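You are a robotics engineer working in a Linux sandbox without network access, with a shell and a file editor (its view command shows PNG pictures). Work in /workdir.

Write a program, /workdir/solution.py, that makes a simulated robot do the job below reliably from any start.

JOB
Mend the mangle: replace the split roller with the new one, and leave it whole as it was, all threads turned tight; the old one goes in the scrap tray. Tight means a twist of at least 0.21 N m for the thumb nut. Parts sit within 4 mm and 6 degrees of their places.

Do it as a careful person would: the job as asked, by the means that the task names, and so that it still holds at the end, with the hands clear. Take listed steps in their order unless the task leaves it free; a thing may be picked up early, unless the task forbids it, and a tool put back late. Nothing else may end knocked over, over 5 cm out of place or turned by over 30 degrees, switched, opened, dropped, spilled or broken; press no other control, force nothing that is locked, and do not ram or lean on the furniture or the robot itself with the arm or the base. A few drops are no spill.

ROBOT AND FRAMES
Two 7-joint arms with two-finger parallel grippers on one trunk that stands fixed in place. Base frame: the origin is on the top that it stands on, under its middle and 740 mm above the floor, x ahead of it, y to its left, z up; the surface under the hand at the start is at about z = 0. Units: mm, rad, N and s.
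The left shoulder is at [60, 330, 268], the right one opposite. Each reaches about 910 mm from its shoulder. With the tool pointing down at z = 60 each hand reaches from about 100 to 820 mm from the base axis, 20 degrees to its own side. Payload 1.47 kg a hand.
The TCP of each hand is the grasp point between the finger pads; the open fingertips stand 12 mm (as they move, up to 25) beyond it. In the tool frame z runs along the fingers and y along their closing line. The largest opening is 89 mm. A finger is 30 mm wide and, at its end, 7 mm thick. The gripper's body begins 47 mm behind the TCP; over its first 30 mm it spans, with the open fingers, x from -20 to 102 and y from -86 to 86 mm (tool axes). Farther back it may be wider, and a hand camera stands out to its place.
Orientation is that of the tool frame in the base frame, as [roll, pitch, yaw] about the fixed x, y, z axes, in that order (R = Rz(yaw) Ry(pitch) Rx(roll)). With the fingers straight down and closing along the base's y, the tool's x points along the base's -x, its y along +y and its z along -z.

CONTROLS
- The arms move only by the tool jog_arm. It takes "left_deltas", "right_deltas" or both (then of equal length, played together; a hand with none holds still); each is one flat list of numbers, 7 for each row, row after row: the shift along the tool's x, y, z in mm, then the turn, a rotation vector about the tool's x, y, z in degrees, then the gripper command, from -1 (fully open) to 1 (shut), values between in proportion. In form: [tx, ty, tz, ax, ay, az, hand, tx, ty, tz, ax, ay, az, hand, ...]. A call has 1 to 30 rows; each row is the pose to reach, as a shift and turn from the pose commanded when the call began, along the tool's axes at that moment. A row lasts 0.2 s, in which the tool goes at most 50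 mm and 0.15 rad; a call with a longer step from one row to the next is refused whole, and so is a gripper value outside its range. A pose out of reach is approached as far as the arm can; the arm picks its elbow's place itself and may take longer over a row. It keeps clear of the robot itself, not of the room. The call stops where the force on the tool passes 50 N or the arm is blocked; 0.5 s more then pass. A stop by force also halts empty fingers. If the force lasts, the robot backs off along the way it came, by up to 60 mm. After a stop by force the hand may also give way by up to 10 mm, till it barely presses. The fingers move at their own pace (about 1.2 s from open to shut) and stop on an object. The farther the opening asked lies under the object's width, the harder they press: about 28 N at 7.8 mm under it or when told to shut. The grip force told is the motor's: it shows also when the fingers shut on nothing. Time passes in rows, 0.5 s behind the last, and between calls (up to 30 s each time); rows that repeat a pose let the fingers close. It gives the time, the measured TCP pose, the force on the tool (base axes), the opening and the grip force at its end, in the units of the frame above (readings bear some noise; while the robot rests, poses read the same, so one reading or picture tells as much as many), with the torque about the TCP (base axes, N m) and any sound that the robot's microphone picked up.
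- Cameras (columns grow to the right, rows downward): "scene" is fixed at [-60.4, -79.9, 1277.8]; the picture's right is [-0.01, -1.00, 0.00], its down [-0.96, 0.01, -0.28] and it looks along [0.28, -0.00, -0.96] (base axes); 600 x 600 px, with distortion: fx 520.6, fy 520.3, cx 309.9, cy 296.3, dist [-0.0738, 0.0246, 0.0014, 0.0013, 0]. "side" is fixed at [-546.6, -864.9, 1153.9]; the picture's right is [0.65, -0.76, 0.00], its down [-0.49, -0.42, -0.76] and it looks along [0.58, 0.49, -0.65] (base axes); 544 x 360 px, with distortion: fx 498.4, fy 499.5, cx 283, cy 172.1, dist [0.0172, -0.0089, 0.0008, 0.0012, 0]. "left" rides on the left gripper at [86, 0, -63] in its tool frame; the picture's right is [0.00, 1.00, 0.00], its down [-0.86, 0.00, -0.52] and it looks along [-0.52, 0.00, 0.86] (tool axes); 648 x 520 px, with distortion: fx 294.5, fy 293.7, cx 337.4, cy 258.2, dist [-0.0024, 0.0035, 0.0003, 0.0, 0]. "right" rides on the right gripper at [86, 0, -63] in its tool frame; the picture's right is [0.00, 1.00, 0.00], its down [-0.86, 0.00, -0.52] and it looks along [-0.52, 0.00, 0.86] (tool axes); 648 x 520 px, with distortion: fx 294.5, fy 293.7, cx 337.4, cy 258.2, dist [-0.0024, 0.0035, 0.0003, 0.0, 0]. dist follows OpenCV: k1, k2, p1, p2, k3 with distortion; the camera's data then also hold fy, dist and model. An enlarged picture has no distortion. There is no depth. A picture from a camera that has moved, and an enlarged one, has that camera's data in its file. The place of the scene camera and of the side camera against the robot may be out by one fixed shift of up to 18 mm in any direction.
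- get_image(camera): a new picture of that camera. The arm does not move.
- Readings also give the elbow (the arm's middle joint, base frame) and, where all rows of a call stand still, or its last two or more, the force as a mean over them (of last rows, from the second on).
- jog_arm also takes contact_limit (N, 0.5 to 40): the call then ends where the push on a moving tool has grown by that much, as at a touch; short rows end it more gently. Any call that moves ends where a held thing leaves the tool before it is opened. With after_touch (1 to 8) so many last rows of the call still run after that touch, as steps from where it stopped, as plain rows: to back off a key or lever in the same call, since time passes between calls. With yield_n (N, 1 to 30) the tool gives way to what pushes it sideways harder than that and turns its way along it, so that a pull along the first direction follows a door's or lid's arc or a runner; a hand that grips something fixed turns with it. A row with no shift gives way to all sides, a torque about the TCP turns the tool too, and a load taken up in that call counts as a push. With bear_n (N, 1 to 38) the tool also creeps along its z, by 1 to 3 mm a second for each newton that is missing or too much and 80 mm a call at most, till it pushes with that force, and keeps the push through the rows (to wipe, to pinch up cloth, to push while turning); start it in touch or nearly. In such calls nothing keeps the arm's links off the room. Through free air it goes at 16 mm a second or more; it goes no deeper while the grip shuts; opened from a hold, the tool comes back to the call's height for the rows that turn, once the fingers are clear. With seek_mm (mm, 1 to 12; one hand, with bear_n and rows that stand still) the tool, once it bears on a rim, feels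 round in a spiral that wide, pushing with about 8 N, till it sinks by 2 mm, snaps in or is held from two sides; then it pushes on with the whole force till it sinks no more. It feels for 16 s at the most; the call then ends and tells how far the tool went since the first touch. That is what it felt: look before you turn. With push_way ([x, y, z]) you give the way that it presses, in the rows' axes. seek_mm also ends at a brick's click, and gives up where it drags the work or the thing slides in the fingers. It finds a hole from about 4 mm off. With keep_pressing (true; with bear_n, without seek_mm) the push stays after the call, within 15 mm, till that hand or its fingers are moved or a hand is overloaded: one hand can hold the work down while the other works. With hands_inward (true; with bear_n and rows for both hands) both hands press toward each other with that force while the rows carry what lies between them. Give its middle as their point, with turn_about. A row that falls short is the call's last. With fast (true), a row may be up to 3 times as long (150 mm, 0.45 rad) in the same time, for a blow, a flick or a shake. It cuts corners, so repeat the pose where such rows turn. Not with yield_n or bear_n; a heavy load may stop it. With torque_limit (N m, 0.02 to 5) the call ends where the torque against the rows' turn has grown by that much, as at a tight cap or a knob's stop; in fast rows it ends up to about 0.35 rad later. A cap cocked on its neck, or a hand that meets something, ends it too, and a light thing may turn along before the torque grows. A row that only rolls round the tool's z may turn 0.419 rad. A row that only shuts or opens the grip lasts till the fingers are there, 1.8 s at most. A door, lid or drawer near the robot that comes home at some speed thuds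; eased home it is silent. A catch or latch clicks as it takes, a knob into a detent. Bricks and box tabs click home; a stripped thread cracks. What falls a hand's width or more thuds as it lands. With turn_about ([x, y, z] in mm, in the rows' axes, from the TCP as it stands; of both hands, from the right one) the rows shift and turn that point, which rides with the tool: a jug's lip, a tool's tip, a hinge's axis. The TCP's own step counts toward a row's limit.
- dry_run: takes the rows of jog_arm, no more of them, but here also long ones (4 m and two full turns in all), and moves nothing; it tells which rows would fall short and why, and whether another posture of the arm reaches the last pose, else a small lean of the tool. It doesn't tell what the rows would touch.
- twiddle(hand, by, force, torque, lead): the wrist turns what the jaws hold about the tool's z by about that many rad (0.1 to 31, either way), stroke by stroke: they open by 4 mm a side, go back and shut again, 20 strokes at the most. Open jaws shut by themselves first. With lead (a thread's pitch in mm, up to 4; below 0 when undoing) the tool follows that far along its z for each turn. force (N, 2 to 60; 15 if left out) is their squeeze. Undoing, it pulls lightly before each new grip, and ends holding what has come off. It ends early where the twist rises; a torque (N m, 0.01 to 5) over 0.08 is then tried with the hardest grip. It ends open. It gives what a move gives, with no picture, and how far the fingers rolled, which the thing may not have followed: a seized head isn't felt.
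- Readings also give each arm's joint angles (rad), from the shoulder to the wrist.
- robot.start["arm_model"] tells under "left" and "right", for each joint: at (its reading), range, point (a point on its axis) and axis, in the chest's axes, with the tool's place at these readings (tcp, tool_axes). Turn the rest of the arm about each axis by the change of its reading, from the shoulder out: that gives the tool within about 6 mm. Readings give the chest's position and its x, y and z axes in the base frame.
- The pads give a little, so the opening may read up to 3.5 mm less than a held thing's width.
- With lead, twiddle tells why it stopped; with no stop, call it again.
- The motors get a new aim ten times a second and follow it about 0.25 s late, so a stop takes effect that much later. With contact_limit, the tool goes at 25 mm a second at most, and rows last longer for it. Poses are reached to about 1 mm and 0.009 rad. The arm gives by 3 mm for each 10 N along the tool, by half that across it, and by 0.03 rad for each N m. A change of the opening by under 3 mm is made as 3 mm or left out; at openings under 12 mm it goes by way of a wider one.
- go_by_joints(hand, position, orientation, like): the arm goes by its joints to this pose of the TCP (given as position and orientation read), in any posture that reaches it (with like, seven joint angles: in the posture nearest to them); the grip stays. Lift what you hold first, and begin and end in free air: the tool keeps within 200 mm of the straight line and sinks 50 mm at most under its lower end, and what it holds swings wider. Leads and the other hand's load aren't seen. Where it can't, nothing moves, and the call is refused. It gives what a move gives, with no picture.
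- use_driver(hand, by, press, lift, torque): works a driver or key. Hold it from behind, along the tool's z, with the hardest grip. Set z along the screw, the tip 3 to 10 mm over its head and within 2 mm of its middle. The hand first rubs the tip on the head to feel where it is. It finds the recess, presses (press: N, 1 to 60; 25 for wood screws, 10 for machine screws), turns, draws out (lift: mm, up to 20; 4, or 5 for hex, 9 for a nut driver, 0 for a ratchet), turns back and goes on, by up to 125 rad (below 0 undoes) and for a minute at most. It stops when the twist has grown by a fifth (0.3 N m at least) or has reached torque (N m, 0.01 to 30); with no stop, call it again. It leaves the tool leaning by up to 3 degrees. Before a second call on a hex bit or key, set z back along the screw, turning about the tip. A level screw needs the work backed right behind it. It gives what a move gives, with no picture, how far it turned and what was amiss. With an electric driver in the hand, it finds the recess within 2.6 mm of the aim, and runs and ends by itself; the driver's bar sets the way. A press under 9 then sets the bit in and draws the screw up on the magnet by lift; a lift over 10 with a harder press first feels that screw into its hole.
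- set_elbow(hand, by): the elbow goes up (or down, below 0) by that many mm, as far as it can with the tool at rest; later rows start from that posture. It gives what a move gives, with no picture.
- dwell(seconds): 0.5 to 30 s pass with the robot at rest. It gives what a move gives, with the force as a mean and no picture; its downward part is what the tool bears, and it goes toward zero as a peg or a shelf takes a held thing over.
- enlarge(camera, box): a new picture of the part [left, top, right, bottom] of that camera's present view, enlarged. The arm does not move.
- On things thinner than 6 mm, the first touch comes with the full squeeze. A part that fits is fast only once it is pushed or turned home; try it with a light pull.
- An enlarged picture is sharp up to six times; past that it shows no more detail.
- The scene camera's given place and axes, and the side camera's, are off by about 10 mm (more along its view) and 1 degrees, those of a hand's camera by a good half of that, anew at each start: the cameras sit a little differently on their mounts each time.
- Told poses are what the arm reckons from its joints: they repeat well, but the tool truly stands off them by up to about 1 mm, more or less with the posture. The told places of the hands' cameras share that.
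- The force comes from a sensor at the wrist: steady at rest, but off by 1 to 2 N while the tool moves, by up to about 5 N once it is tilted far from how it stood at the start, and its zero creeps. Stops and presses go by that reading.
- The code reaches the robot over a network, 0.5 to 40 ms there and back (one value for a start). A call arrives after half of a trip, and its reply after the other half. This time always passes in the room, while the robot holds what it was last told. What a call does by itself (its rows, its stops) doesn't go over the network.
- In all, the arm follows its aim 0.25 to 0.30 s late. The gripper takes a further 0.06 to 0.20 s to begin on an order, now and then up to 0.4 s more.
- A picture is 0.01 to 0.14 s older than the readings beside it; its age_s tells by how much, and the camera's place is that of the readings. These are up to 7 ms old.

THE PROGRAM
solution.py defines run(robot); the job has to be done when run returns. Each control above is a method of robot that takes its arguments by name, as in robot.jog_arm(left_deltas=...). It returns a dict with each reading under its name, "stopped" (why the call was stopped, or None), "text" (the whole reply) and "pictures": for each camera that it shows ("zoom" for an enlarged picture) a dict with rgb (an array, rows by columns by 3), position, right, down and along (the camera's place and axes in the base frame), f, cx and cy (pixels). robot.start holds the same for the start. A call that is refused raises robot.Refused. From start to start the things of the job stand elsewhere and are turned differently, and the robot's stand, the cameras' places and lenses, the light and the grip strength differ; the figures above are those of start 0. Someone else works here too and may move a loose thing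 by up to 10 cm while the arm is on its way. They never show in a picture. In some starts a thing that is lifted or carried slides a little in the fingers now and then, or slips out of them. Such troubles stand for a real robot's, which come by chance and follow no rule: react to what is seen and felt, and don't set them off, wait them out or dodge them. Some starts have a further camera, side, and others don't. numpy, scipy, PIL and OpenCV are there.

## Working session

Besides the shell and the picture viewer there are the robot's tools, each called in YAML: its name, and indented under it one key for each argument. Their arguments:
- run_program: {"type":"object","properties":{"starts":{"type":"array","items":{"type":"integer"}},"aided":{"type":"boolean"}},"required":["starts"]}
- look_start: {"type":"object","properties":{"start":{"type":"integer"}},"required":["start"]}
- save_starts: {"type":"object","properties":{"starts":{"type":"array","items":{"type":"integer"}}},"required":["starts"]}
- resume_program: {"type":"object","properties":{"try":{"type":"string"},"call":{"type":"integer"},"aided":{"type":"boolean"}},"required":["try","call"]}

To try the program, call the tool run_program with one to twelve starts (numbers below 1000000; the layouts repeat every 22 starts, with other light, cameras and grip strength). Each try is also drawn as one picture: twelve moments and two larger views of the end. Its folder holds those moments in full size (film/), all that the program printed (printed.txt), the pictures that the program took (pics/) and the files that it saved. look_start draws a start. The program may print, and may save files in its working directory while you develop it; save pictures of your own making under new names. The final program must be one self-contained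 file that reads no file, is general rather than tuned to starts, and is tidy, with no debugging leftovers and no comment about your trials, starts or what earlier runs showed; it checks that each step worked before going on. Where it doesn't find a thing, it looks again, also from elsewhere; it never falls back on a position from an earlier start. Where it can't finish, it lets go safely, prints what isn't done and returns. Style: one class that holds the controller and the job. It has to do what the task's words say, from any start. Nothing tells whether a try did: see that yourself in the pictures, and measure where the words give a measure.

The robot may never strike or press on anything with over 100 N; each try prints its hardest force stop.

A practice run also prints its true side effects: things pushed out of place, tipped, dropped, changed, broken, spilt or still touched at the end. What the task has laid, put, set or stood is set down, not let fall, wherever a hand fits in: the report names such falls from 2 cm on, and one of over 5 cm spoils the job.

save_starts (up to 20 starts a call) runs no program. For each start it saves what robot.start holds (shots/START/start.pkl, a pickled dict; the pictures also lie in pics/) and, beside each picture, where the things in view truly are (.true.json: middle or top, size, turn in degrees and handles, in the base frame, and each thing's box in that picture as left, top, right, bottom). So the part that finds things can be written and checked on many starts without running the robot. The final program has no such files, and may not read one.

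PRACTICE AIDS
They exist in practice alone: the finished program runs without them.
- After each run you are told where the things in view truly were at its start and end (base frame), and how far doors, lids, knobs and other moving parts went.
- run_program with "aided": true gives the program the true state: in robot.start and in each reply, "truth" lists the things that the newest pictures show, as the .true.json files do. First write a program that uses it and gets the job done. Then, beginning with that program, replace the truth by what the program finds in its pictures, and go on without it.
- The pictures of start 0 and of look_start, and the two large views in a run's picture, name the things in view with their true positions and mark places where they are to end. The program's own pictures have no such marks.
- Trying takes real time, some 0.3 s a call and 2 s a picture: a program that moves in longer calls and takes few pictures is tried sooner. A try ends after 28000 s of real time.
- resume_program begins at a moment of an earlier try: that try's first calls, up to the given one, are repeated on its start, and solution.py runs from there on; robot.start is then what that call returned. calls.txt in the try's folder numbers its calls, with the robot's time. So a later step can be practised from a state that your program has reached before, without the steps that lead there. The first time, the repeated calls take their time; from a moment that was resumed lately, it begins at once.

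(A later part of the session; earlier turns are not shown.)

```bash
cd /workdir; wc -l src/*; cat src/00_head.py src/10_solids.py src/20_things.py
```

```text
  108 src/00_head.py
   79 src/10_solids.py
   89 src/20_things.py
  175 src/30_vision.py
   81 src/35_search.py
  169 src/40_arms.py
   87 src/50_grips.py
  844 src/60_mender.py
 1632 total
"""Mend the mangle: strip it from the top, change the split roller, build it up again.

Lengths are in mm and angles in rad. Poses are 4 x 4 matrices in the robot's base frame. Parts are found
by fitting their shapes to the edges in the hand cameras' pictures; the arms' ways are tried on a model
of the robot and the table before they are driven.
"""
import itertools
import math
from types import SimpleNamespace as Record

import cv2
import numpy as np
from scipy.optimize import least_squares
from scipy.spatial import ConvexHull
from scipy.spatial.transform import Rotation

DEG = math.pi / 180
HANDS = ("left", "right")
UP = np.array([0.0, 0.0, 1.0])


# ---------------------------------------------------------------------------------------------- poses

def shift(x=0.0, y=0.0, z=0.0):
    pose = np.eye(4)
    pose[:3, 3] = x, y, z
    return pose


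def turn(x=0.0, y=0.0, z=0.0):
    """Pose of a rotation vector."""
    pose = np.eye(4)
    pose[:3, :3] = cv2.Rodrigues(np.array([x, y, z], float))[0]
    return pose


def inverse(pose):
    back = np.eye(4)
    back[:3, :3] = pose[:3, :3].T
    back[:3, 3] = -pose[:3, :3].T @ pose[:3, 3]
    return back


def pose_of(six):
    return shift(*six[:3]) @ turn(*six[3:])


def six_of(pose):
    return np.concatenate([pose[:3, 3], Rotation.from_matrix(pose[:3, :3]).as_rotvec()])


def moved(pose, points):
    return np.asarray(points, float) @ pose[:3, :3].T + pose[:3, 3]


def raised(pose, by):
    return shift(z=by) @ pose


def heading(pose):
    return math.atan2(pose[1, 0], pose[0, 0])


def tilt(pose):
    return math.acos(np.clip(pose[2, 2], -1, 1))


def wrapped(angle):
    return (angle + math.pi) % (2 * math.pi) - math.pi


def upright(x, y, z, yaw):
    return shift(x, y, z) @ turn(z=yaw)


def hanging(x, y, z, yaw):
    """Tool pose with the fingers straight down and the camera's side towards the heading yaw."""
    return upright(x, y, z, yaw) @ turn(x=math.pi)


def gap(a, b):
    """Distance and angle between two poses."""
    six = six_of(inverse(a) @ b)
    return np.linalg.norm(six[:3]), np.linalg.norm(six[3:])


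def between(start, goal, share, turn_share):
    six = six_of(inverse(start) @ goal)
    return start @ pose_of(np.r_[six[:3] * share, six[3:] * turn_share])


def straight(start, goal, step=45.0):
    """Poses along the straight way from start to goal, each within one row of the one before."""
    six = six_of(inverse(start) @ goal)
    count = max(1, math.ceil(np.linalg.norm(six[:3]) / step), math.ceil(np.linalg.norm(six[3:]) / 0.14))
    return [start @ pose_of(six * (index + 1) / count) for index in range(count)]


def adjoint(pose):
    """Carries a small shift and turn from a pose's own axes into the axes that the pose is given in."""
    rotation = pose[:3, :3]
    return np.block([[rotation, cross_matrix(pose[:3, 3]) @ rotation], [np.zeros((3, 3)), rotation]])


def cross_matrix(v):
    return np.array([[0, -v[2], v[1]], [v[2], 0, -v[0]], [-v[1], v[0], 0]])


# --------------------------------------------------------------------------------------------- shapes

def solid(points, colour="any"):
    """Convex body with its face planes, and its edges with the normals of the faces beside them."""
    points = np.asarray(points, float)
    hull = ConvexHull(points)
    edges = []
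    for face, neighbours in enumerate(hull.neighbors):
        for corner, other in enumerate(neighbours):
            normals = hull.equations[[face, other], :3]
            if face < other and normals[0] @ normals[1] < 0.99999:
                edges.append((points[np.delete(hull.simplices[face], corner)], normals))
    corners = points[hull.vertices]
    middle = (corners.min(0) + corners.max(0)) / 2
    return Record(corners=corners, planes=np.unique(hull.equations.round(6), axis=0), edges=edges, middle=middle,
                  radius=np.linalg.norm(corners - middle, axis=1).max(), colour=colour)


def box(xs, ys, zs, colour="any", ease=0.0):
    """Box between two values of each coordinate, its edges rounded with the radius ease."""
    corners = np.array(list(itertools.product(xs, ys, zs)), float)
    if ease:
        outward = np.sign(corners - corners.mean(0))
        bulges = np.r_[np.eye(3), (1 - np.eye(3)) / math.sqrt(2)]
        corners = ((corners - ease * outward)[:, None] + ease * outward[:, None] * bulges).reshape(-1, 3)
    return solid(corners, colour)


def rod(radius, ends, colour="any", axis=2, at=(0, 0), sides=36):
    """Cylinder along a coordinate axis; at holds its other two coordinates."""
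    ring = [(at[0] + radius * math.cos(a), at[1] + radius * math.sin(a)) for a in np.arange(sides) * 2 * math.pi / sides]
    return solid([(*point[:axis], end, *point[axis:]) for point in ring for end in ends], colour)


def depth_in(body, points):
    """How far points lie inside a convex body; below 0 outside."""
    return -(points @ body.planes[:, :3].T + body.planes[:, 3]).max(1)


def shape(solids, spacing, bores=()):
    """A thing made of convex bodies, with points along its edges. A bore (x, y, z, radius) adds the rim of a hole
    in a top face."""
    marks = []
    for body in solids:
        found = []
        for (a, b), normals in body.edges:
            length = np.linalg.norm(b - a)
            count = round(length / spacing + 0.3)
            for share in (np.arange(count) + 0.5) / count:
                found.append([a + share * (b - a), (b - a) / length, *normals])
        found = np.array(found)
        for other in solids:
            if other is not body:
                found = found[depth_in(other, found[:, 0]) < -0.05]
        marks.append(found)
    for x, y, z, radius in bores:
        marks.append([[(x + radius * math.cos(a), y + radius * math.sin(a), z), (-math.sin(a), math.cos(a), 0), UP, UP]
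                      for a in np.arange(16) * math.pi / 8])
    marks = np.concatenate(marks)
    bend = (marks[:, 2] * marks[:, 3]).sum(1)
    return Record(solids=solids, points=marks[:, 0], tangents=marks[:, 1], normals=marks[:, 2:],
                  sharp=(bend < 0.5) | (bend > 0.99999), corners=np.concatenate([body.corners for body in solids]))


def joined(things):
    """One shape made of several, given as (shape, pose)."""
    solids = []
    for form, pose in things:
        for body in form.solids:
            normals = body.planes[:, :3] @ pose[:3, :3].T
            solids.append(Record(planes=np.c_[normals, body.planes[:, 3] - normals @ pose[:3, 3]], radius=body.radius,
                                 middle=moved(pose, body.middle), corners=moved(pose, body.corners), colour=body.colour))
    return Record(solids=solids, corners=np.concatenate([body.corners for body in solids]),
                  points=np.concatenate([moved(pose, form.points) for form, pose in things]),
                  tangents=np.concatenate([form.tangents @ pose[:3, :3].T for form, pose in things]),
                  normals=np.concatenate([form.normals @ pose[:3, :3].T for form, pose in things]),
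                  sharp=np.concatenate([form.sharp for form, _ in things]))


def frame_shape():
    """The mangle's frame with the crank roller: x runs along the rollers, the origin lies on the table."""
    solids = [box((-140, 140), (-70, 70), (0, 12), "blue", ease=2.5), rod(22, (-99.7, 99.7), None, axis=0, at=(0, 85)),
              solid([(x, y, z) for x in (-112, 112) for y, z in ((-42, 39), (42, 39), (0, 56))], None)]
    for end in (1, -1):
        faces = (112 * end, 128 * end)
        solids.append(rod(2.95, (202, 234), None, at=(120 * end, 20 * end), sides=16))
        solids.append(solid([(x, y, z) for x in faces for y, z in ((-60, 12), (60, 12), (-42, 79), (42, 79))], "blue"))
        for side in (1, -1):
            cheek = [(x, side * y, z) for x in faces for y in (7, 33.5) for z in (110, 199)]
            top = [(x, side * y, 202) for x in (112.4 * end, 127.6 * end) for y in (8.8, 30)]
            haunch = [(x, side * y, z) for x in faces for y, z in ((7, 79), (42, 79), (33.5, 110), (7, 110))]
            solids += [solid(cheek + top, "blue"), solid(haunch, "blue")]
    return shape(solids, 4)


def spring_shape():
    stations = [0, 11, 28, 45, 62, 80, 104, 128]
    solids = [box((-11, 11), (-7.5, 7.5), (7.4, 22.5), ease=0.5)]
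    for end, (inner, outer) in itertools.product((1, -1), zip(stations[1:], stations[2:])):
        thickness = 3 * (1 + (outer <= 80) + (outer <= 45))
        solids.append(solid([(end * x, y, 12.5 * max(0, 1 - (x / 104) ** 2) + z)
                             for x in (inner, outer) for y in (-5.9, 5.9) for z in (0, thickness)]))
    return shape(solids, 2.5)


def finger_shape(opening):
    """What the fingers hide from the hand's camera, in the tool's frame."""
    half, tip = opening / 2, fingertip(opening)
    joints = ((16.5, -0.7, 8.5, -30, 1), (17, -0.7, 15, -62, -20), (20, -4, 30, -85, -48))
    fingers = [box((-x, x), (side * (half + inner), side * (half + outer)), (tip + back, tip + front))
               for x, inner, outer, back, front in joints for side in (1, -1)]
    return Record(solids=[*fingers, box((-20, 20), (-50, 50), (-60, -46))])


def fingertip(opening):
    """How far the fingertips stand beyond the TCP."""
    return math.sqrt(55 ** 2 - (opening / 2 - 9) ** 2) - 30


def kind_of(form, levels, repeat=math.pi, extra=(), tumbles=(), **facts):
    """A kind of thing. It is looked for in slices at the levels, and looks the same after a turn by repeat.
    The boxes round its bodies, and the extra ones, are what the arms keep clear of. Its rests are the poses in
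    which it can lie on the table: upright, and after each of the tumbles (degrees about its x and y)."""
    boxes = np.array([(body.corners.min(0), body.corners.max(0)) for body in (*form.solids, *extra)])
    turns = [turn(*np.radians(tumble)) for tumble in ((0, 0), *tumbles)]
    rests = [raised(pose, -moved(pose, form.corners)[:, 2].min()) for pose in turns]
    return Record(form=form, levels=levels, repeat=repeat, boxes=boxes, rests=rests, **facts)


# A part is gripped at its width, at the height pinch over its origin, which then lies depth beyond the TCP. The
# camera's side of the hand points to one of its headings. It enters the mangle with its origin at the height entry.
FRAME = kind_of(frame_shape(), (6, 150, 210), extra=[box((-205, 205), (-20, 20), (15, 105))])
NUT = kind_of(shape([rod(14.9, (5, 17)), rod(8.2, (0, 5))], 2, bores=[(0, 0, 17, 2.7)]), (11,), repeat=0,
              tumbles=((90, 0), (180, 0)), width=30, weight=0.6, pinch=11, depth=17, headings=(0,), along=0, entry=234, play=0.5)
BAR = kind_of(shape([box((-104, 104), (-18, 18), (0, 16), "wood", ease=1.75),
                     *(box((101.1 * end, 139 * end), (-33, 33), (0, 16), "wood") for end in (1, -1))],
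                    3, bores=[(120, 20, 16, 3.55), (-120, -20, 16, 3.55)]), (8,),
              width=36, weight=1.6, pinch=8, depth=19, headings=(0, math.pi), along=32, entry=234, play=0.6)
SPRING = kind_of(spring_shape(), (2, 8, 14),
                 width=15, weight=1.35, pinch=15, depth=16, headings=(0, math.pi), along=0, entry=202, play=1.2)
BLOCK = kind_of(shape([box((-9.1, 9.1), (-5.8, 5.8), (0, 43.8), ease=0.5), box((-14.4, -9.1), (-14.9, 14.9), (20, 44), ease=0.5),
                       box((9.1, 14.6), (-14.9, 14.9), (20, 52), ease=0.5)], 1.5), (10, 35), repeat=2 * math.pi,
                tumbles=((90, 0), (-90, 0), (0, 90), (0, -90), (0, -161.2)), width=29, weight=1.3, pinch=38, depth=18,
                headings=(math.pi / 2, -math.pi / 2), along=0, entry=202, play=1.2)
ROLLER = kind_of(shape([rod(22, (-99.7, 99.7), "pale", axis=0), rod(15.8, (-109.5, 109.5), None, axis=0),
                        rod(6.1, (-136, 136), None, axis=0, sides=16)], 4), (0,),
                 width=44, weight=6.0, pinch=0, depth=12, headings=(0, math.pi), along=0, entry=208, play=2.2)
TRAY = kind_of(shape([box((-155, 155), (-55, 55), (0, 4), "pale"),
                      *(box((-155, 155), (52 * side, 55 * side), (4, 30)) for side in (1, -1)),
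                      *(box((152 * end, 155 * end), (-52, 52), (4, 30)) for end in (1, -1))], 5), (3,))
REST = kind_of(shape([box((-130, 130), (-30, 30), (0, 8), "wood"),
                      *(box((114 * end, 126 * end), (-20, 20), (8, 37), "wood") for end in (1, -1))], 5), (6,))
LEAFLET = kind_of(shape([solid([(x, y + thick, z) for x in (-210, 210) for y, z in ((-96, 0), (84, 265)) for thick in (0, 12)],
                               "pale")], 8), (25, 130, 240), repeat=2 * math.pi)
LEAFLET.boxes = np.array([((-215, 0.68 * z - 102, 0), (215, 102, z + 45)) for z in range(0, 265, 45)])

STACK = (("first thumb nut", NUT, upright(120, 20, 218, 0)),
         ("second thumb nut", NUT, upright(-120, -20, 218, math.pi)),
         ("top bar", BAR, shift(z=202)),
         ("leaf spring", SPRING, shift(z=178)),
         ("first bearing block", BLOCK, shift(120, 0, 134)),
         ("second bearing block", BLOCK, upright(-120, 0, 134, math.pi)))
ROLLER_SEAT = shift(z=128.6)
TRAY_SEAT = shift(z=26)
THREAD_TURNS, THREAD_PITCH = 6.0, 1.0
TIGHT_TWIST, WANTED_TWIST = 0.21, 0.28
```

```bash
cd /workdir; cat src/30_vision.py src/35_search.py
```

```text
# --------------------------------------------------------------------------------------------- vision

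def camera_of(picture):
    """The told pose of a picture's camera."""
    pose = shift(*picture["position"])
    pose[:3, :3] = Rotation.from_matrix(np.array([picture[axis] for axis in ("right", "down", "along")]).T).as_matrix()
    return pose


def view_of(picture):
    """A picture without distortion."""
    rgb = np.ascontiguousarray(picture["rgb"][:, :, :3], np.uint8)
    lens = np.array([[picture["f"], 0, picture["cx"]], [0, picture.get("fy", picture["f"]), picture["cy"]], [0, 0, 1.0]])
    if np.any(picture.get("dist", 0)):
        maps = cv2.initUndistortRectifyMap(lens, np.array(picture["dist"], float), None, lens, rgb.shape[1::-1], cv2.CV_32F)
        rgb = cv2.remap(rgb, *maps, cv2.INTER_CUBIC, borderMode=cv2.BORDER_REPLICATE)
    tone = np.sqrt(cv2.GaussianBlur(rgb.astype(np.float32), (0, 0), 0.7) + 12) * 22
    return Record(rgb=rgb, tone=tone, lens=lens, size=np.array(rgb.shape[1::-1]))


def project(view, points):
    """Pixels and depths of points."""
    local = moved(inverse(view.pose), points)
    depth = local[..., 2]
    return local[..., :2] / np.maximum(depth, 1)[..., None] * view.lens[[0, 1], [0, 1]] + view.lens[:2, 2], depth


def in_picture(view, points, border=2):
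    pixels, depth = project(view, points)
    return (depth > 20) & (pixels >= border).all(-1) & (pixels <= view.size - 1 - border).all(-1)


def hidden(eye, points, things):
    """Which points are hidden from the eye by things, given as (shape, pose)."""
    covered = np.zeros(len(points), bool)
    for form, pose in things:
        back = inverse(pose)
        start, rays = moved(back, eye), (points - eye) @ back[:3, :3].T
        lengths = np.linalg.norm(rays, axis=1)
        for body in form.solids:
            offset = body.middle - start
            near = np.flatnonzero(~covered & (offset @ offset - (rays @ offset / lengths) ** 2 < body.radius ** 2))
            if len(near):
                speed = rays[near] @ body.planes[:, :3].T
                speed[np.abs(speed) < 1e-9] = 1e-9
                cross = -(body.planes[:, :3] @ start + body.planes[:, 3]) / speed
                enter = np.where(speed < 0, cross, 0).max(1)
                leave = np.minimum(np.where(speed > 0, cross, 1).min(1), 1)
                covered[near[(leave - enter) * lengths[near] > 0.6]] = True
    return covered


def behind_robot(view, points):
    rays, centres = points - view.pose[:3, 3], view.balls.centres - view.pose[:3, 3]
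    lengths = np.linalg.norm(rays, axis=1, keepdims=True)
    along = np.clip(rays @ centres.T / lengths, 0, lengths)
    return ((centres ** 2).sum(1) - 2 * along * (rays @ centres.T) / lengths + along ** 2 < view.balls.radii ** 2).any(1)


def visible_edges(view, form, pose, others=()):
    """The edge points of a shape that a view shows, and the direction across the edge in the picture."""
    eye = moved(inverse(pose), view.pose[:3, 3])
    sight = eye - form.points
    facing = np.einsum("nij,nj->ni", form.normals, sight / np.linalg.norm(sight, axis=1)[:, None])
    outline = (facing[:, 0] > 0) != (facing[:, 1] > 0)
    index = np.flatnonzero(outline | form.sharp & (facing.min(1) > 0.1))
    points = moved(pose, form.points[index])
    keep = in_picture(view, points, 4)
    index, points = index[keep], points[keep]
    keep = ~hidden(view.pose[:3, 3], points, [(form, pose), *others, *view.covers]) & ~behind_robot(view, points)
    index, points = index[keep], points[keep]
    pixels = project(view, points)[0]
    along = project(view, points + 0.1 * form.tangents[index] @ pose[:3, :3].T)[0] - pixels
    along /= np.linalg.norm(along, axis=1)[:, None] + 1e-12
    return Record(index=index, points=points, pixels=pixels, along=along, across=along[:, ::-1] * [1, -1],
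                  outline=outline[index])


def edge_profiles(view, edges, reach):
    """Strength of the change of colour across each edge point, at offsets from -reach to reach pixels."""
    steps = np.arange(-reach - 1, reach + 2)
    line = edges.pixels[:, None] + edges.across[:, None] * steps[None, :, None]
    colours = sum(cv2.remap(view.tone, (line + edges.along[:, None] * side).astype(np.float32), None, cv2.INTER_LINEAR,
                            borderMode=cv2.BORDER_REPLICATE) for side in (-2, -1, 0, 1, 2)) / 5
    return np.linalg.norm(colours[:, 2:] - colours[:, :-2], axis=2) / 2


def edge_peaks(profiles):
    """Offsets and strengths of the three strongest edges in each profile."""
    left, middle, right = profiles[:, :-2], profiles[:, 1:-1], profiles[:, 2:]
    peaks = np.where((middle > left) & (middle >= right), middle, 0)
    offsets = np.arange(peaks.shape[1]) - peaks.shape[1] // 2 + 0.5 * (left - right) / np.minimum(left + right - 2 * middle, -1e-6)
    best = np.argsort(-peaks, axis=1)[:, :3]
    return np.take_along_axis(offsets, best, 1), np.take_along_axis(peaks, best, 1)


def edge_slopes(view, edges, pivot):
    """How many pixels each edge point moves across its edge for a small shift and turn in the pivot's axes."""
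    local = moved(inverse(view.pose), edges.points)
    focal = view.lens[[0, 1], [0, 1]] * edges.across / local[:, 2:]
    slope = np.c_[focal, -(focal * local[:, :2]).sum(1) / local[:, 2]] @ view.pose[:3, :3].T @ pivot[:3, :3]
    return np.c_[slope, np.cross(moved(inverse(pivot), edges.points), slope)]


def sweep_edges(views, form, pose, pivot, spread, others):
    """The shift and turn within about the spread that lays most edge points on edges of the pictures."""
    tables = []
    for view in views:
        edges = visible_edges(view, form, pose, others)
        if len(edges.index) >= 8:
            slopes = edge_slopes(view, edges, pivot) * spread
            reach = int(np.clip(2 * np.median(np.linalg.norm(slopes, axis=1)) + 3, 4, 70))
            strength = edge_profiles(view, edges, reach)
            strength = strength / (strength + 0.5 * strength.max(1, keepdims=True) + 6) * (0.5 + edges.outline[:, None])
            every = 1 + len(slopes) // 300
            tables.append((slopes[::every], strength[::every].astype(np.float32), reach))
    random = np.random.default_rng(0)
    best = np.zeros((1, 6))
    for scale, count in ((0.8, 3000), (0.35, 1500), (0.15, 1000), (0.06, 600)) if tables else ():
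        tries = np.r_[best, best[random.integers(len(best), size=count)] + random.normal(size=(count, 6)) * scale]
        score = -0.004 * (tries ** 2).sum(1)
        for slopes, strength, reach in tables:
            soft = cv2.GaussianBlur(strength, (0, 1), max(0.5, 0.16 * scale * reach))
            soft -= soft.mean(1, keepdims=True)
            soft[:, [0, -1]] = 0
            columns = np.clip(np.rint(tries @ slopes.T).astype(int) + reach, 0, 2 * reach)
            score += soft[np.arange(len(slopes)), columns].mean(1) / len(tables)
        best = tries[np.argsort(-score)[:max(1, count // 100)]]
    return best[0] * spread


def fit_pose(views, form, pose, spread, pivot=None, others=(), sweep=True):
    """Lay a shape on the edges in the views. The spread tells how far the pose may be off, as a shift along and a
    turn about the axes of the pivot. Gives the pose, the share of the outline that lies on edges, how many points
    of the outline are in sight, and the information matrix of the fit."""
    pivot = shift(*pose[:3, 3]) if pivot is None else pivot
    spread = np.asarray(spread, float) + 1e-6
    inner = inverse(pivot) @ pose
    six = sweep_edges(views, form, pose, pivot, spread, others) if sweep else np.zeros(6)
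    fit = Record(pose=pose, share=0.0, count=0, information=np.eye(6) * 1e-9, places=np.zeros((0, 3)), hits=np.zeros(0))
    for width in (3.0, 2.0, 1.2, 0.8, 0.8):
        pose = pivot @ pose_of(six) @ inner
        rows = []
        for number, view in enumerate(views):
            edges = visible_edges(view, form, pose, others)
            if len(edges.index):
                rows.append((edge_slopes(view, edges, pivot @ shift(*six[:3])), edges.outline,
                             np.c_[edges.pixels, np.full(len(edges.index), 100 * number)],
                             *edge_peaks(edge_profiles(view, edges, int(2.5 * width) + 2))))
        if not rows:
            return fit
        slopes, outline, places, offsets, strengths = (np.concatenate(column) for column in zip(*rows))
        trust = np.clip((strengths - 2) / 8, 0, 1) * np.sqrt(strengths / (strengths.max(1, keepdims=True) + 1e-6))
        step = np.zeros(6)
        for _ in range(4):
            weights = trust * np.exp(-0.5 * ((offsets - (slopes @ step)[:, None]) / width) ** 2)
            pick = weights.argmax(1)[:, None]
            miss = np.take_along_axis(offsets, pick, 1)[:, 0]
            weight = np.take_along_axis(weights, pick, 1)[:, 0] * np.where(outline, 1.0, 0.4)
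            information = slopes.T @ (slopes * weight[:, None]) * 0.5
            step = np.linalg.solve(information + np.diag(spread ** -2.0), slopes.T @ (weight * miss) * 0.5 - six / spread ** 2)
        six = six_of(shift(*(six + step)[:3]) @ turn(*step[3:]) @ turn(*six[3:]))
        hits = ((np.abs(offsets - (slopes @ step)[:, None]) < 1.0) & (strengths > 4)).any(1)
        fit = Record(pose=pivot @ pose_of(six) @ inner, share=hits[outline].sum() / max(1, outline.sum()),
                     count=int(outline.sum()), information=information, places=places, hits=hits)
    return fit


def outdoes(fit, rival):
    """Whether a fit is better than a rival, judged only by the edge points in which the two differ."""
    apart = np.linalg.norm(fit.places[:, None] - rival.places, axis=2) > 2.5
    own, other = fit.hits[apart.all(1)], rival.hits[apart.all(0)]
    return own.sum() / (len(own) + 4) > other.sum() / (len(other) + 4) + 0.05




def colour_masks(view):
    """Sort the pixels by their colour against the table's, which is the greenest large area."""
    logs = np.log(cv2.GaussianBlur(view.rgb.astype(np.float32), (0, 0), 1.0) + 6)
    tints = logs @ np.array([[1, 0, 0], [-1, -1, 1], [0, 1, 0]], np.float32)
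    some = tints[::4, ::4].reshape(-1, 3)
    some = some[some[:, 2] >= np.percentile(some[:, 2], 20)]
    green = -some[:, 0] - 0.45 * some[:, 1]
    table = np.median(some[green >= np.percentile(green, 85)], axis=0)
    for _ in range(3):
        apart = np.abs(some - table)[:, :2].max(1)
        table = np.median(some[apart <= apart.min() + 0.05], axis=0)
    red, blue, light = np.moveaxis(tints - table, 2, 0)
    bare = (np.hypot(red, blue) < 0.08) & (light > -0.7)
    masks = {"table": bare, "any": ~bare, "blue": (blue - 1.5 * red > 0.2) & (light < -0.2), "wood": (red > 0.1) & (blue < 0.06),
             "pale": (red > 0.04) & (red < 0.22) & (blue > 0.07) & (blue < 0.3) & (light > -0.6)}
    return {colour: mask.astype(np.uint8) for colour, mask in masks.items()}


def unhidden(view, things):
    """Mask of the pixels that show neither the robot nor the things, given as (shape, pose)."""
    mask = np.ones(view.rgb.shape[:2], np.uint8)
    for pixel, depth, radius in zip(*project(view, view.balls.centres), view.balls.radii):
        if depth > radius + 30:
            cv2.circle(mask, tuple(pixel.astype(int).tolist()), int(1.25 * radius * view.lens[0, 0] / depth), 0, -1)
    for form, pose in (*things, *view.covers):
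        for body in form.solids:
            pixels, depth = project(view, moved(pose, body.corners))
            if (depth > 5).sum() > 2:
                cv2.fillConvexPoly(mask, cv2.convexHull(pixels[depth > 5].astype(np.int32)), 0)
    return cv2.erode(mask, np.ones((5, 5), np.uint8))


def grid_of(xs, ys):
    return np.dstack([*np.meshgrid(xs, ys), np.zeros((len(ys), len(xs)))])


def colour_counts(views, masks, colour, points):
    """How many views show each point of a grid, and how many of them show it in the colour."""
    seen, hits = np.zeros((2, *points.shape[:2]), np.float32)
    for view, mask in zip(views, masks):
        pixels, depth = project(view, points)
        states = cv2.remap(mask * (1 + view.colours[colour]), pixels.astype(np.float32), None, cv2.INTER_NEAREST) * (depth > 20)
        seen += states > 0
        hits += states > 1
    return seen, hits


def likely_poses(views, masks, kind, form, lying, grid, allowed):
    """Where on the grid a shape that lies this way matches the colours in the views best: (score, pose), best first."""
    cell = grid[0, 1, 0] - grid[0, 0, 0]
    corners = moved(lying, form.corners)
    steps = np.arange(-1, 1.001, 1 / (np.abs(corners[:, :2]).max() * 1.15 // cell + 6))
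    steps *= cell / (steps[1] - steps[0])
    patch, layers = grid_of(steps, steps), []
    for z in moved(lying, [(0, 0, level) for level in kind.levels])[:, 2]:
        local = moved(inverse(lying), patch.reshape(-1, 3) + z * UP)
        for colour in {body.colour for body in form.solids} - {None}:
            inside = np.any([depth_in(body, local) > -cell / 3 for body in form.solids if body.colour == colour], axis=0)
            if inside.any():
                inside = inside.reshape(patch.shape[:2]).astype(np.float32)
                ring = cv2.dilate(inside, np.ones((9, 9))) - cv2.dilate(inside, np.ones((3, 3)))
                seen, hits = colour_counts(views, masks, colour, grid + z * UP)
                layers.append(((hits - seen / 2) / (seen + 0.2), inside / inside.sum() - ring / ring.sum()))
    best, yaws = np.full(grid.shape[:2], -1.0), np.zeros(grid.shape[:2])
    for yaw in np.arange(0, (2 * math.pi if tilt(lying) > 0.5 else kind.repeat) + 1e-3, 6 * DEG):
        spin = cv2.getRotationMatrix2D((len(steps) // 2,) * 2, -yaw / DEG, 1)
        score = sum(cv2.filter2D(evidence, -1, cv2.warpAffine(kernel, spin, kernel.shape), borderType=cv2.BORDER_CONSTANT)
                    for evidence, kernel in layers) / len(layers)
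        yaws[score > best] = yaw
        best = np.maximum(best, score)
    best[~allowed] = -1
    found = []
    while len(found) < 3 and best.max() > max([0.15] + [0.6 * score for score, _ in found]):
        peak = np.unravel_index(best.argmax(), best.shape)
        found.append((best[peak], upright(*grid[peak], yaws[peak]) @ lying))
        best[np.linalg.norm(grid - grid[peak], axis=2) < 10 * cell] = -1
    return found
```

```bash
cd /workdir; cat src/40_arms.py src/50_grips.py
```

```text
# ----------------------------------------------------------------------------------------------- arms

# Capsules round the right arm with its joints at zero, from the shoulder; the left arm is its mirror image.
LINK_CAPSULES = ((0, (0, 0, -215), (0, 0, 0), 54), (1, (0, 0, 0), (0, 80, 0), 54), (1, (0, 85, 0), (0, 85, 125), 48),
                 (1, (0, 40, 125), (0, 0, 125), 48), (1, (0, 0, 175), (0, 0, 225), 48), (2, (52, 10, 293), (52, -80, 293), 52),
                 (3, (26, -90, 330), (-25, -90, 400), 46), (3, (-25, -45, 400), (-25, 0, 400), 48),
                 (3, (-25, 0, 450), (-25, 0, 500), 47), (4, (-25, -55, 555), (-25, -65, 635), 42),
                 (5, (-25, 15, 635), (-101, 0, 625), 45), (5, (-101, 0, 670), (-101, 0, 720), 44))
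SWIVELS = (0.0, 0.7, -0.7, 1.3, -1.3)
MAST_CAPSULES = (((0, 0, 30), (0, 0, 60), 52), ((-70, 0, 110), (60, 0, 110), 34), ((-10, 0, 135), (-165, 0, 650), 29),
                 ((-140, 0, 720), (-100, 0, 830), 90))


def balls_along(start, end, radius):
    count = math.ceil(math.dist(start, end) / (1.1 * radius)) + 1
    return [(*centre, radius) for centre in np.linspace(start, end, count)]


def hand_balls(opening):
    """Rows of x, y, z, radius that cover the gripper and its camera, in the tool's frame."""
    half, tip = opening / 2, fingertip(opening)
    balls = [(0, 0, -128, 40), (0, 0, -67, 20), (86, 0, -64, 17), (74, 0, -92, 14), (58, 0, -120, 14)]
    for side in (1, -1):
        balls += [(0, side * 18, -100, 36), (0, side * 30, -67, 20), (0, side * (half + 22), tip - 70, 20)]
        balls += [(x, side * (half + 7), tip - 38, 8) for x in (-8, 8)]
        balls += [(x, side * (half + 3.5), tip - back, 3.5) for x in (-11.5, 0, 11.5) for back in (3.5, 18)]
    return np.array(balls)


def link_poses(arm, angles):
    """For rows of joint angles: how each of the seven links has moved from where it is with all joints at zero."""
    angles = np.asarray(angles, float)[..., None, None]
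    links = np.eye(4) + np.sin(angles) * arm.twists + (1 - np.cos(angles)) * (arm.twists @ arm.twists)
    for joint in range(1, 7):
        links[..., joint, :, :] = links[..., joint - 1, :, :] @ links[..., joint, :, :]
    return links


def twists_of(points, axes):
    twists = np.zeros((7, 4, 4))
    for twist, point, axis in zip(twists, points, axes):
        twist[:3, :3] = cross_matrix(axis)
        twist[:3, 3] = np.cross(point, axis)
    return twists


def arm_of(model, chest):
    """The robot's own arm model, turned back to where all joints stand at zero."""
    points, axes = moved(chest, model["point"]), np.array(model["axis"], float) @ chest[:3, :3].T
    axes /= np.linalg.norm(axes, axis=1)[:, None]
    tool = shift(*model["tcp"])
    tool[:3, :3] = Rotation.from_matrix(np.array(model["tool_axes"]).T).as_matrix()
    links = link_poses(Record(twists=twists_of(points, axes)), -np.array(model["at"]))
    points = np.array([moved(link, point) for link, point in zip(links, points)])
    axes = np.einsum("nij,nj->ni", links[:, :3, :3], axes)
    mirror = round(axes[0, 2])
    balls = np.array([(link, *ball) for link, *capsule in LINK_CAPSULES for ball in balls_along(*capsule)])
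    balls[:, 1:4] = balls[:, 1:4] * (1, mirror, 1) + points[1]
    limits = np.array(model["range"], float).T + [[0.06], [-0.06]]
    limits[0, 3] = 0.62  # short of the stretched elbow
    return Record(points=points, axes=axes, twists=twists_of(points, axes), tool=links[6] @ chest @ tool, limits=limits,
                  shoulder=points[1], mirror=mirror, balls=balls)


def arm_balls(arm, angles, carried):
    """The balls of an arm at rows of joint angles, with the carried ones that are given in the tool's frame."""
    balls = np.r_[arm.balls, np.c_[np.full(len(carried), 6), moved(arm.tool, carried[:, :3]), carried[:, 3]]]
    links, owners = link_poses(arm, angles), balls[:, 0].astype(int)
    centres = [balls[owners == link, 1:4] @ np.swapaxes(links[..., link, :3, :3], -1, -2) + links[..., link, None, :3, 3]
               for link in range(7)]
    return Record(centres=np.concatenate(centres, axis=-2), radii=balls[:, 4], links=owners)


def room_to_boxes(centres, radii, boxes, pose):
    """Distance from balls to the nearest of some boxes; it is exact only where it is small."""
    def distance(points, low, high):
        return np.linalg.norm(np.maximum(np.maximum(low - points, points - high), 0), axis=-1)

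    local = moved(inverse(pose), centres)
    room = distance(local, boxes[:, 0].min(0), boxes[:, 1].max(0))
    near = room - radii < 40
    room[near] = distance(local[near][:, None], boxes[:, 0], boxes[:, 1]).min(1)
    return room - radii


def room_to_balls(centres, radii, others, other_radii):
    """Least distance between two sets of balls, for each row of them."""
    squares = (centres ** 2).sum(-1)[..., None] + (others ** 2).sum(-1)[..., None, :] - 2 * centres @ np.swapaxes(others, -1, -2)
    return (np.sqrt(np.maximum(squares, 0)) - radii[:, None] - other_radii).min((-1, -2))


def step_towards(arm, angles, goals):
    """One step of least joint motion, as the robot takes it, and whether the goals were all but reached before it."""
    links = link_poses(arm, angles)
    tools = links[:, 6] @ arm.tool
    axes = np.einsum("njab,jb->nja", links[:, :, :3, :3], arm.axes)
    points = np.einsum("njab,jb->nja", links[:, :, :3, :3], arm.points) + links[:, :, :3, 3]
    slopes = np.concatenate([np.cross(axes, tools[:, None, :3, 3] - points) / 300, axes], axis=2)
    turns = Rotation.from_matrix(goals[:, :3, :3] @ np.swapaxes(tools[:, :3, :3], 1, 2)).as_rotvec()
    miss = np.c_[(goals[:, :3, 3] - tools[:, :3, 3]) / 300, turns]
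    step = (slopes @ np.linalg.solve(np.swapaxes(slopes, 1, 2) @ slopes + 1e-4 * np.eye(6), miss[..., None]))[..., 0]
    step *= 0.4 / np.maximum(np.abs(step).max(1, keepdims=True), 0.4)
    return angles + step, np.abs(miss).max(1) < 0.01


def within_limits(arm, angles):
    return ((angles > arm.limits[0]) & (angles < arm.limits[1])).all(-1)


def follow(arm, starts, paths):
    """The joint angles along paths of tool poses, and which of the poses are reached."""
    longest = max(map(len, paths))
    paths = np.array([[*path, *[path[-1]] * (longest - len(path))] for path in paths])
    angles, trace = np.broadcast_to(starts, (len(paths), 7)), []
    for goals in np.swapaxes(paths, 0, 1):
        for _ in range(3):
            angles, reached = step_towards(arm, angles, goals)
        trace.append((angles, reached & within_limits(arm, angles)))
    return [np.stack(column, axis=1) for column in zip(*trace)]


def postures(arm, goals, swivel):
    """Elbow-up joint angles for tool poses, with the elbow swung sideways by about the swivel, and which are reached."""
    goals = np.array(goals)
    angles = np.tile([0.0, 0.0, 0.0, 1.6, 0.0, 1.54, 0.0], (len(goals), 1))
    angles[:, 0] = arm.mirror * np.arctan2(goals[:, 1, 3] - arm.shoulder[1], goals[:, 0, 3] - arm.shoulder[0]) + swivel
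    angles[:, 2] = -swivel
    rolls = np.swapaxes(link_poses(arm, angles)[:, 6] @ arm.tool, 1, 2) @ goals
    angles[:, 6] = np.arctan2(rolls[:, 1, 0], rolls[:, 0, 0]) * (arm.axes[6] @ arm.tool[:3, 2])
    for _ in range(12):
        angles, reached = step_towards(arm, angles, goals)
    angles[:, 6] = wrapped(angles[:, 6])
    return angles, reached & within_limits(arm, angles)


def awkwardness(arm, angles):
    """About how many seconds of detour it is worth to avoid a posture."""
    spare = np.minimum(angles - arm.limits[0], arm.limits[1] - angles).min(-1)
    return 2.5 * np.maximum(np.abs(angles[..., 2]) - 0.5, 0) ** 2 + 8 * np.maximum(0.3 - spare, 0)


def routes(arm, start, goal):
    """Ways of the tool from start to goal: up, round the arm's base and down, with the hand turning either way."""
    offsets = np.array([start[:2, 3], goal[:2, 3]]) - arm.shoulder[:2]
    radii, bearings = np.hypot(*offsets.T), np.arctan2(offsets[:, 1], offsets[:, 0])
    change = Rotation.from_matrix(goal[:3, :3] @ start[:3, :3].T)
    yaw = wrapped(2 * math.atan2(*change.as_quat()[2:]))
    lean = (Rotation.from_rotvec(-yaw * UP) * change).as_rotvec()
    length = math.hypot(radii[1] - radii[0], radii.max() * (bearings[1] - bearings[0]))
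    lowest = max(start[2, 3], goal[2, 3])
    found = []
    for height, (up, down), swing in itertools.product({lowest, max(lowest, 335), max(lowest, 400)}, ((0, 1), (0.3, 0.7), (0, 0.3), (0.7, 1)),
                                                       (yaw, yaw - math.copysign(2 * math.pi, yaw))):
        knots = np.array([(0, start[2, 3]), (up, height), (down, height), (1, goal[2, 3])])
        stops = [knots[-1:]]
        for a, b in zip(knots[-2::-1], knots[:0:-1]):
            share, rise = b - a
            rows = max(math.hypot(share * length, rise) / 44, share * (abs(swing) + np.linalg.norm(lean)) / 0.14)
            stops.insert(0, np.linspace(a, b, math.ceil(rows), endpoint=False))
        shares, heights = np.concatenate([knots[:1], np.concatenate(stops)[1:-1], knots[-1:]])[1:].T
        path = np.tile(np.eye(4), (len(shares), 1, 1))
        spins = Rotation.from_rotvec(np.outer(shares, swing * UP)) * Rotation.from_rotvec(np.outer(shares, lean))
        radius, bearing = np.interp(shares, (0, 1), radii), np.interp(shares, (0, 1), bearings)
        path[:, :3, :3] = spins.as_matrix() @ start[:3, :3]
        path[:, :3, 3] = np.c_[arm.shoulder[0] + radius * np.cos(bearing), arm.shoulder[1] + radius * np.sin(bearing), heights]
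        found.append(list(path))
    return found


# ---------------------------------------------------------------------------------------------- grips

def grips_of(kind, tilted):
    """Tool poses in a part's own frame with what each costs: the plain ones, or also those that lean along the part."""
    pitches = np.array([0, 12, -12, 24, -24, 36, 48]) * DEG if tilted else (0,)
    offsets = (0, -18, -36, 18) if tilted and kind is ROLLER else (0,)
    return [(hanging(0, 0, kind.pinch, yaw) @ shift(x=kind.along + offset) @ turn(y=pitch) @ shift(z=-kind.depth - 10 * abs(pitch)),
             6 * abs(pitch) + abs(offset) / 9) for yaw, pitch, offset in itertools.product(kind.headings, pitches, offsets)]


def is_steep(tool):
    """Whether a hand points down enough to work on the table, with its closing line level."""
    return tool[2, 2] < -0.55 and abs(tool[2, 1]) < 0.1


def best_rest(kind, grip):
    """The most upright way in which a part can be set down with a grip."""
    return min(kind.rests, key=lambda rest: tilt(rest) + 10 * (not is_steep(rest @ grip)))


def righting_grips(kind, pose):
    """Tool poses in the frame of a toppled part. Those cost least with which it can be set down most upright."""
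    grips = []
    for yaw, pitch, offset in itertools.product(np.arange(4) * 90 * DEG, np.arange(5, 360, 10) * DEG, (0, 10)):
        grip = hanging(0, 0, kind.pinch - 3, yaw) @ turn(y=pitch) @ shift(x=offset, z=-20)
        if is_steep(pose @ grip) and (pose @ grip)[2, 0] > -0.1:
            grips.append((grip, 15 * tilt(best_rest(kind, grip)) + offset / 10))
    return sorted(grips, key=lambda entry: entry[1])


def same_poses(kind, pose, tilted):
    """The poses that a round part may as well be said to have, with what it costs to take it so."""
    if kind is NUT:
        return [(pose @ turn(z=angle), 0) for angle in np.arange(12) * 30 * DEG]
    if kind is ROLLER and tilted:
        return [(pose @ turn(x=angle), 6 * abs(angle)) for angle in np.arange(-4, 5) * 8 * DEG]
    return [(pose, 0)]


def aligned(kind, pose, like):
    """A round part's pose, spun about its own axis to be most like another."""
    if kind is NUT:
        return pose @ turn(z=heading(inverse(pose) @ like))
    return pose


def is_near(kind, a, b, distance, angle):
    apart = gap(a, aligned(kind, b, a))
    return apart[0] < distance and apart[1] < angle


def same_seats(kind, seat):
    """The poses that are as good as a part's seat."""
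    return [seat @ turn(z=2 * math.pi * index / count) for count in [12 if kind is NUT else 2 if kind is ROLLER else 1]
            for index in range(count)]


def backed(tool, by):
    """A tool pose drawn back as steeply as the fingers slide along what lies between them."""
    way = UP - tool[2, 1] * tool[:3, 1]
    return shift(*way * by / np.linalg.norm(way)) @ tool


def is_long(kind):
    return bool(kind.boxes[:, 1, 0].max() > 100)


def hover_height(kind):
    """The height of a part's origin at which it passes clear over the studs."""
    return 254 - kind.boxes[:, 0, 2].min()


def viewpoint(target, yaw, height):
    """The hanging tool pose at a height from which the hand's camera looks at a point."""
    return hanging(target[0], target[1], height, yaw) @ shift(x=0.6 * (height + 63 - target[2]) - 86)


def travel_time(start, goal):
    distance, angle = gap(start, goal)
    return max(distance / 220, angle / 0.7)


def crowding(room, wanted):
    """Cost of a narrow place; endless where there is no room."""
    return np.where(room > 0, 4 * np.maximum(1 - room / wanted, 0) ** 2, np.inf)
```

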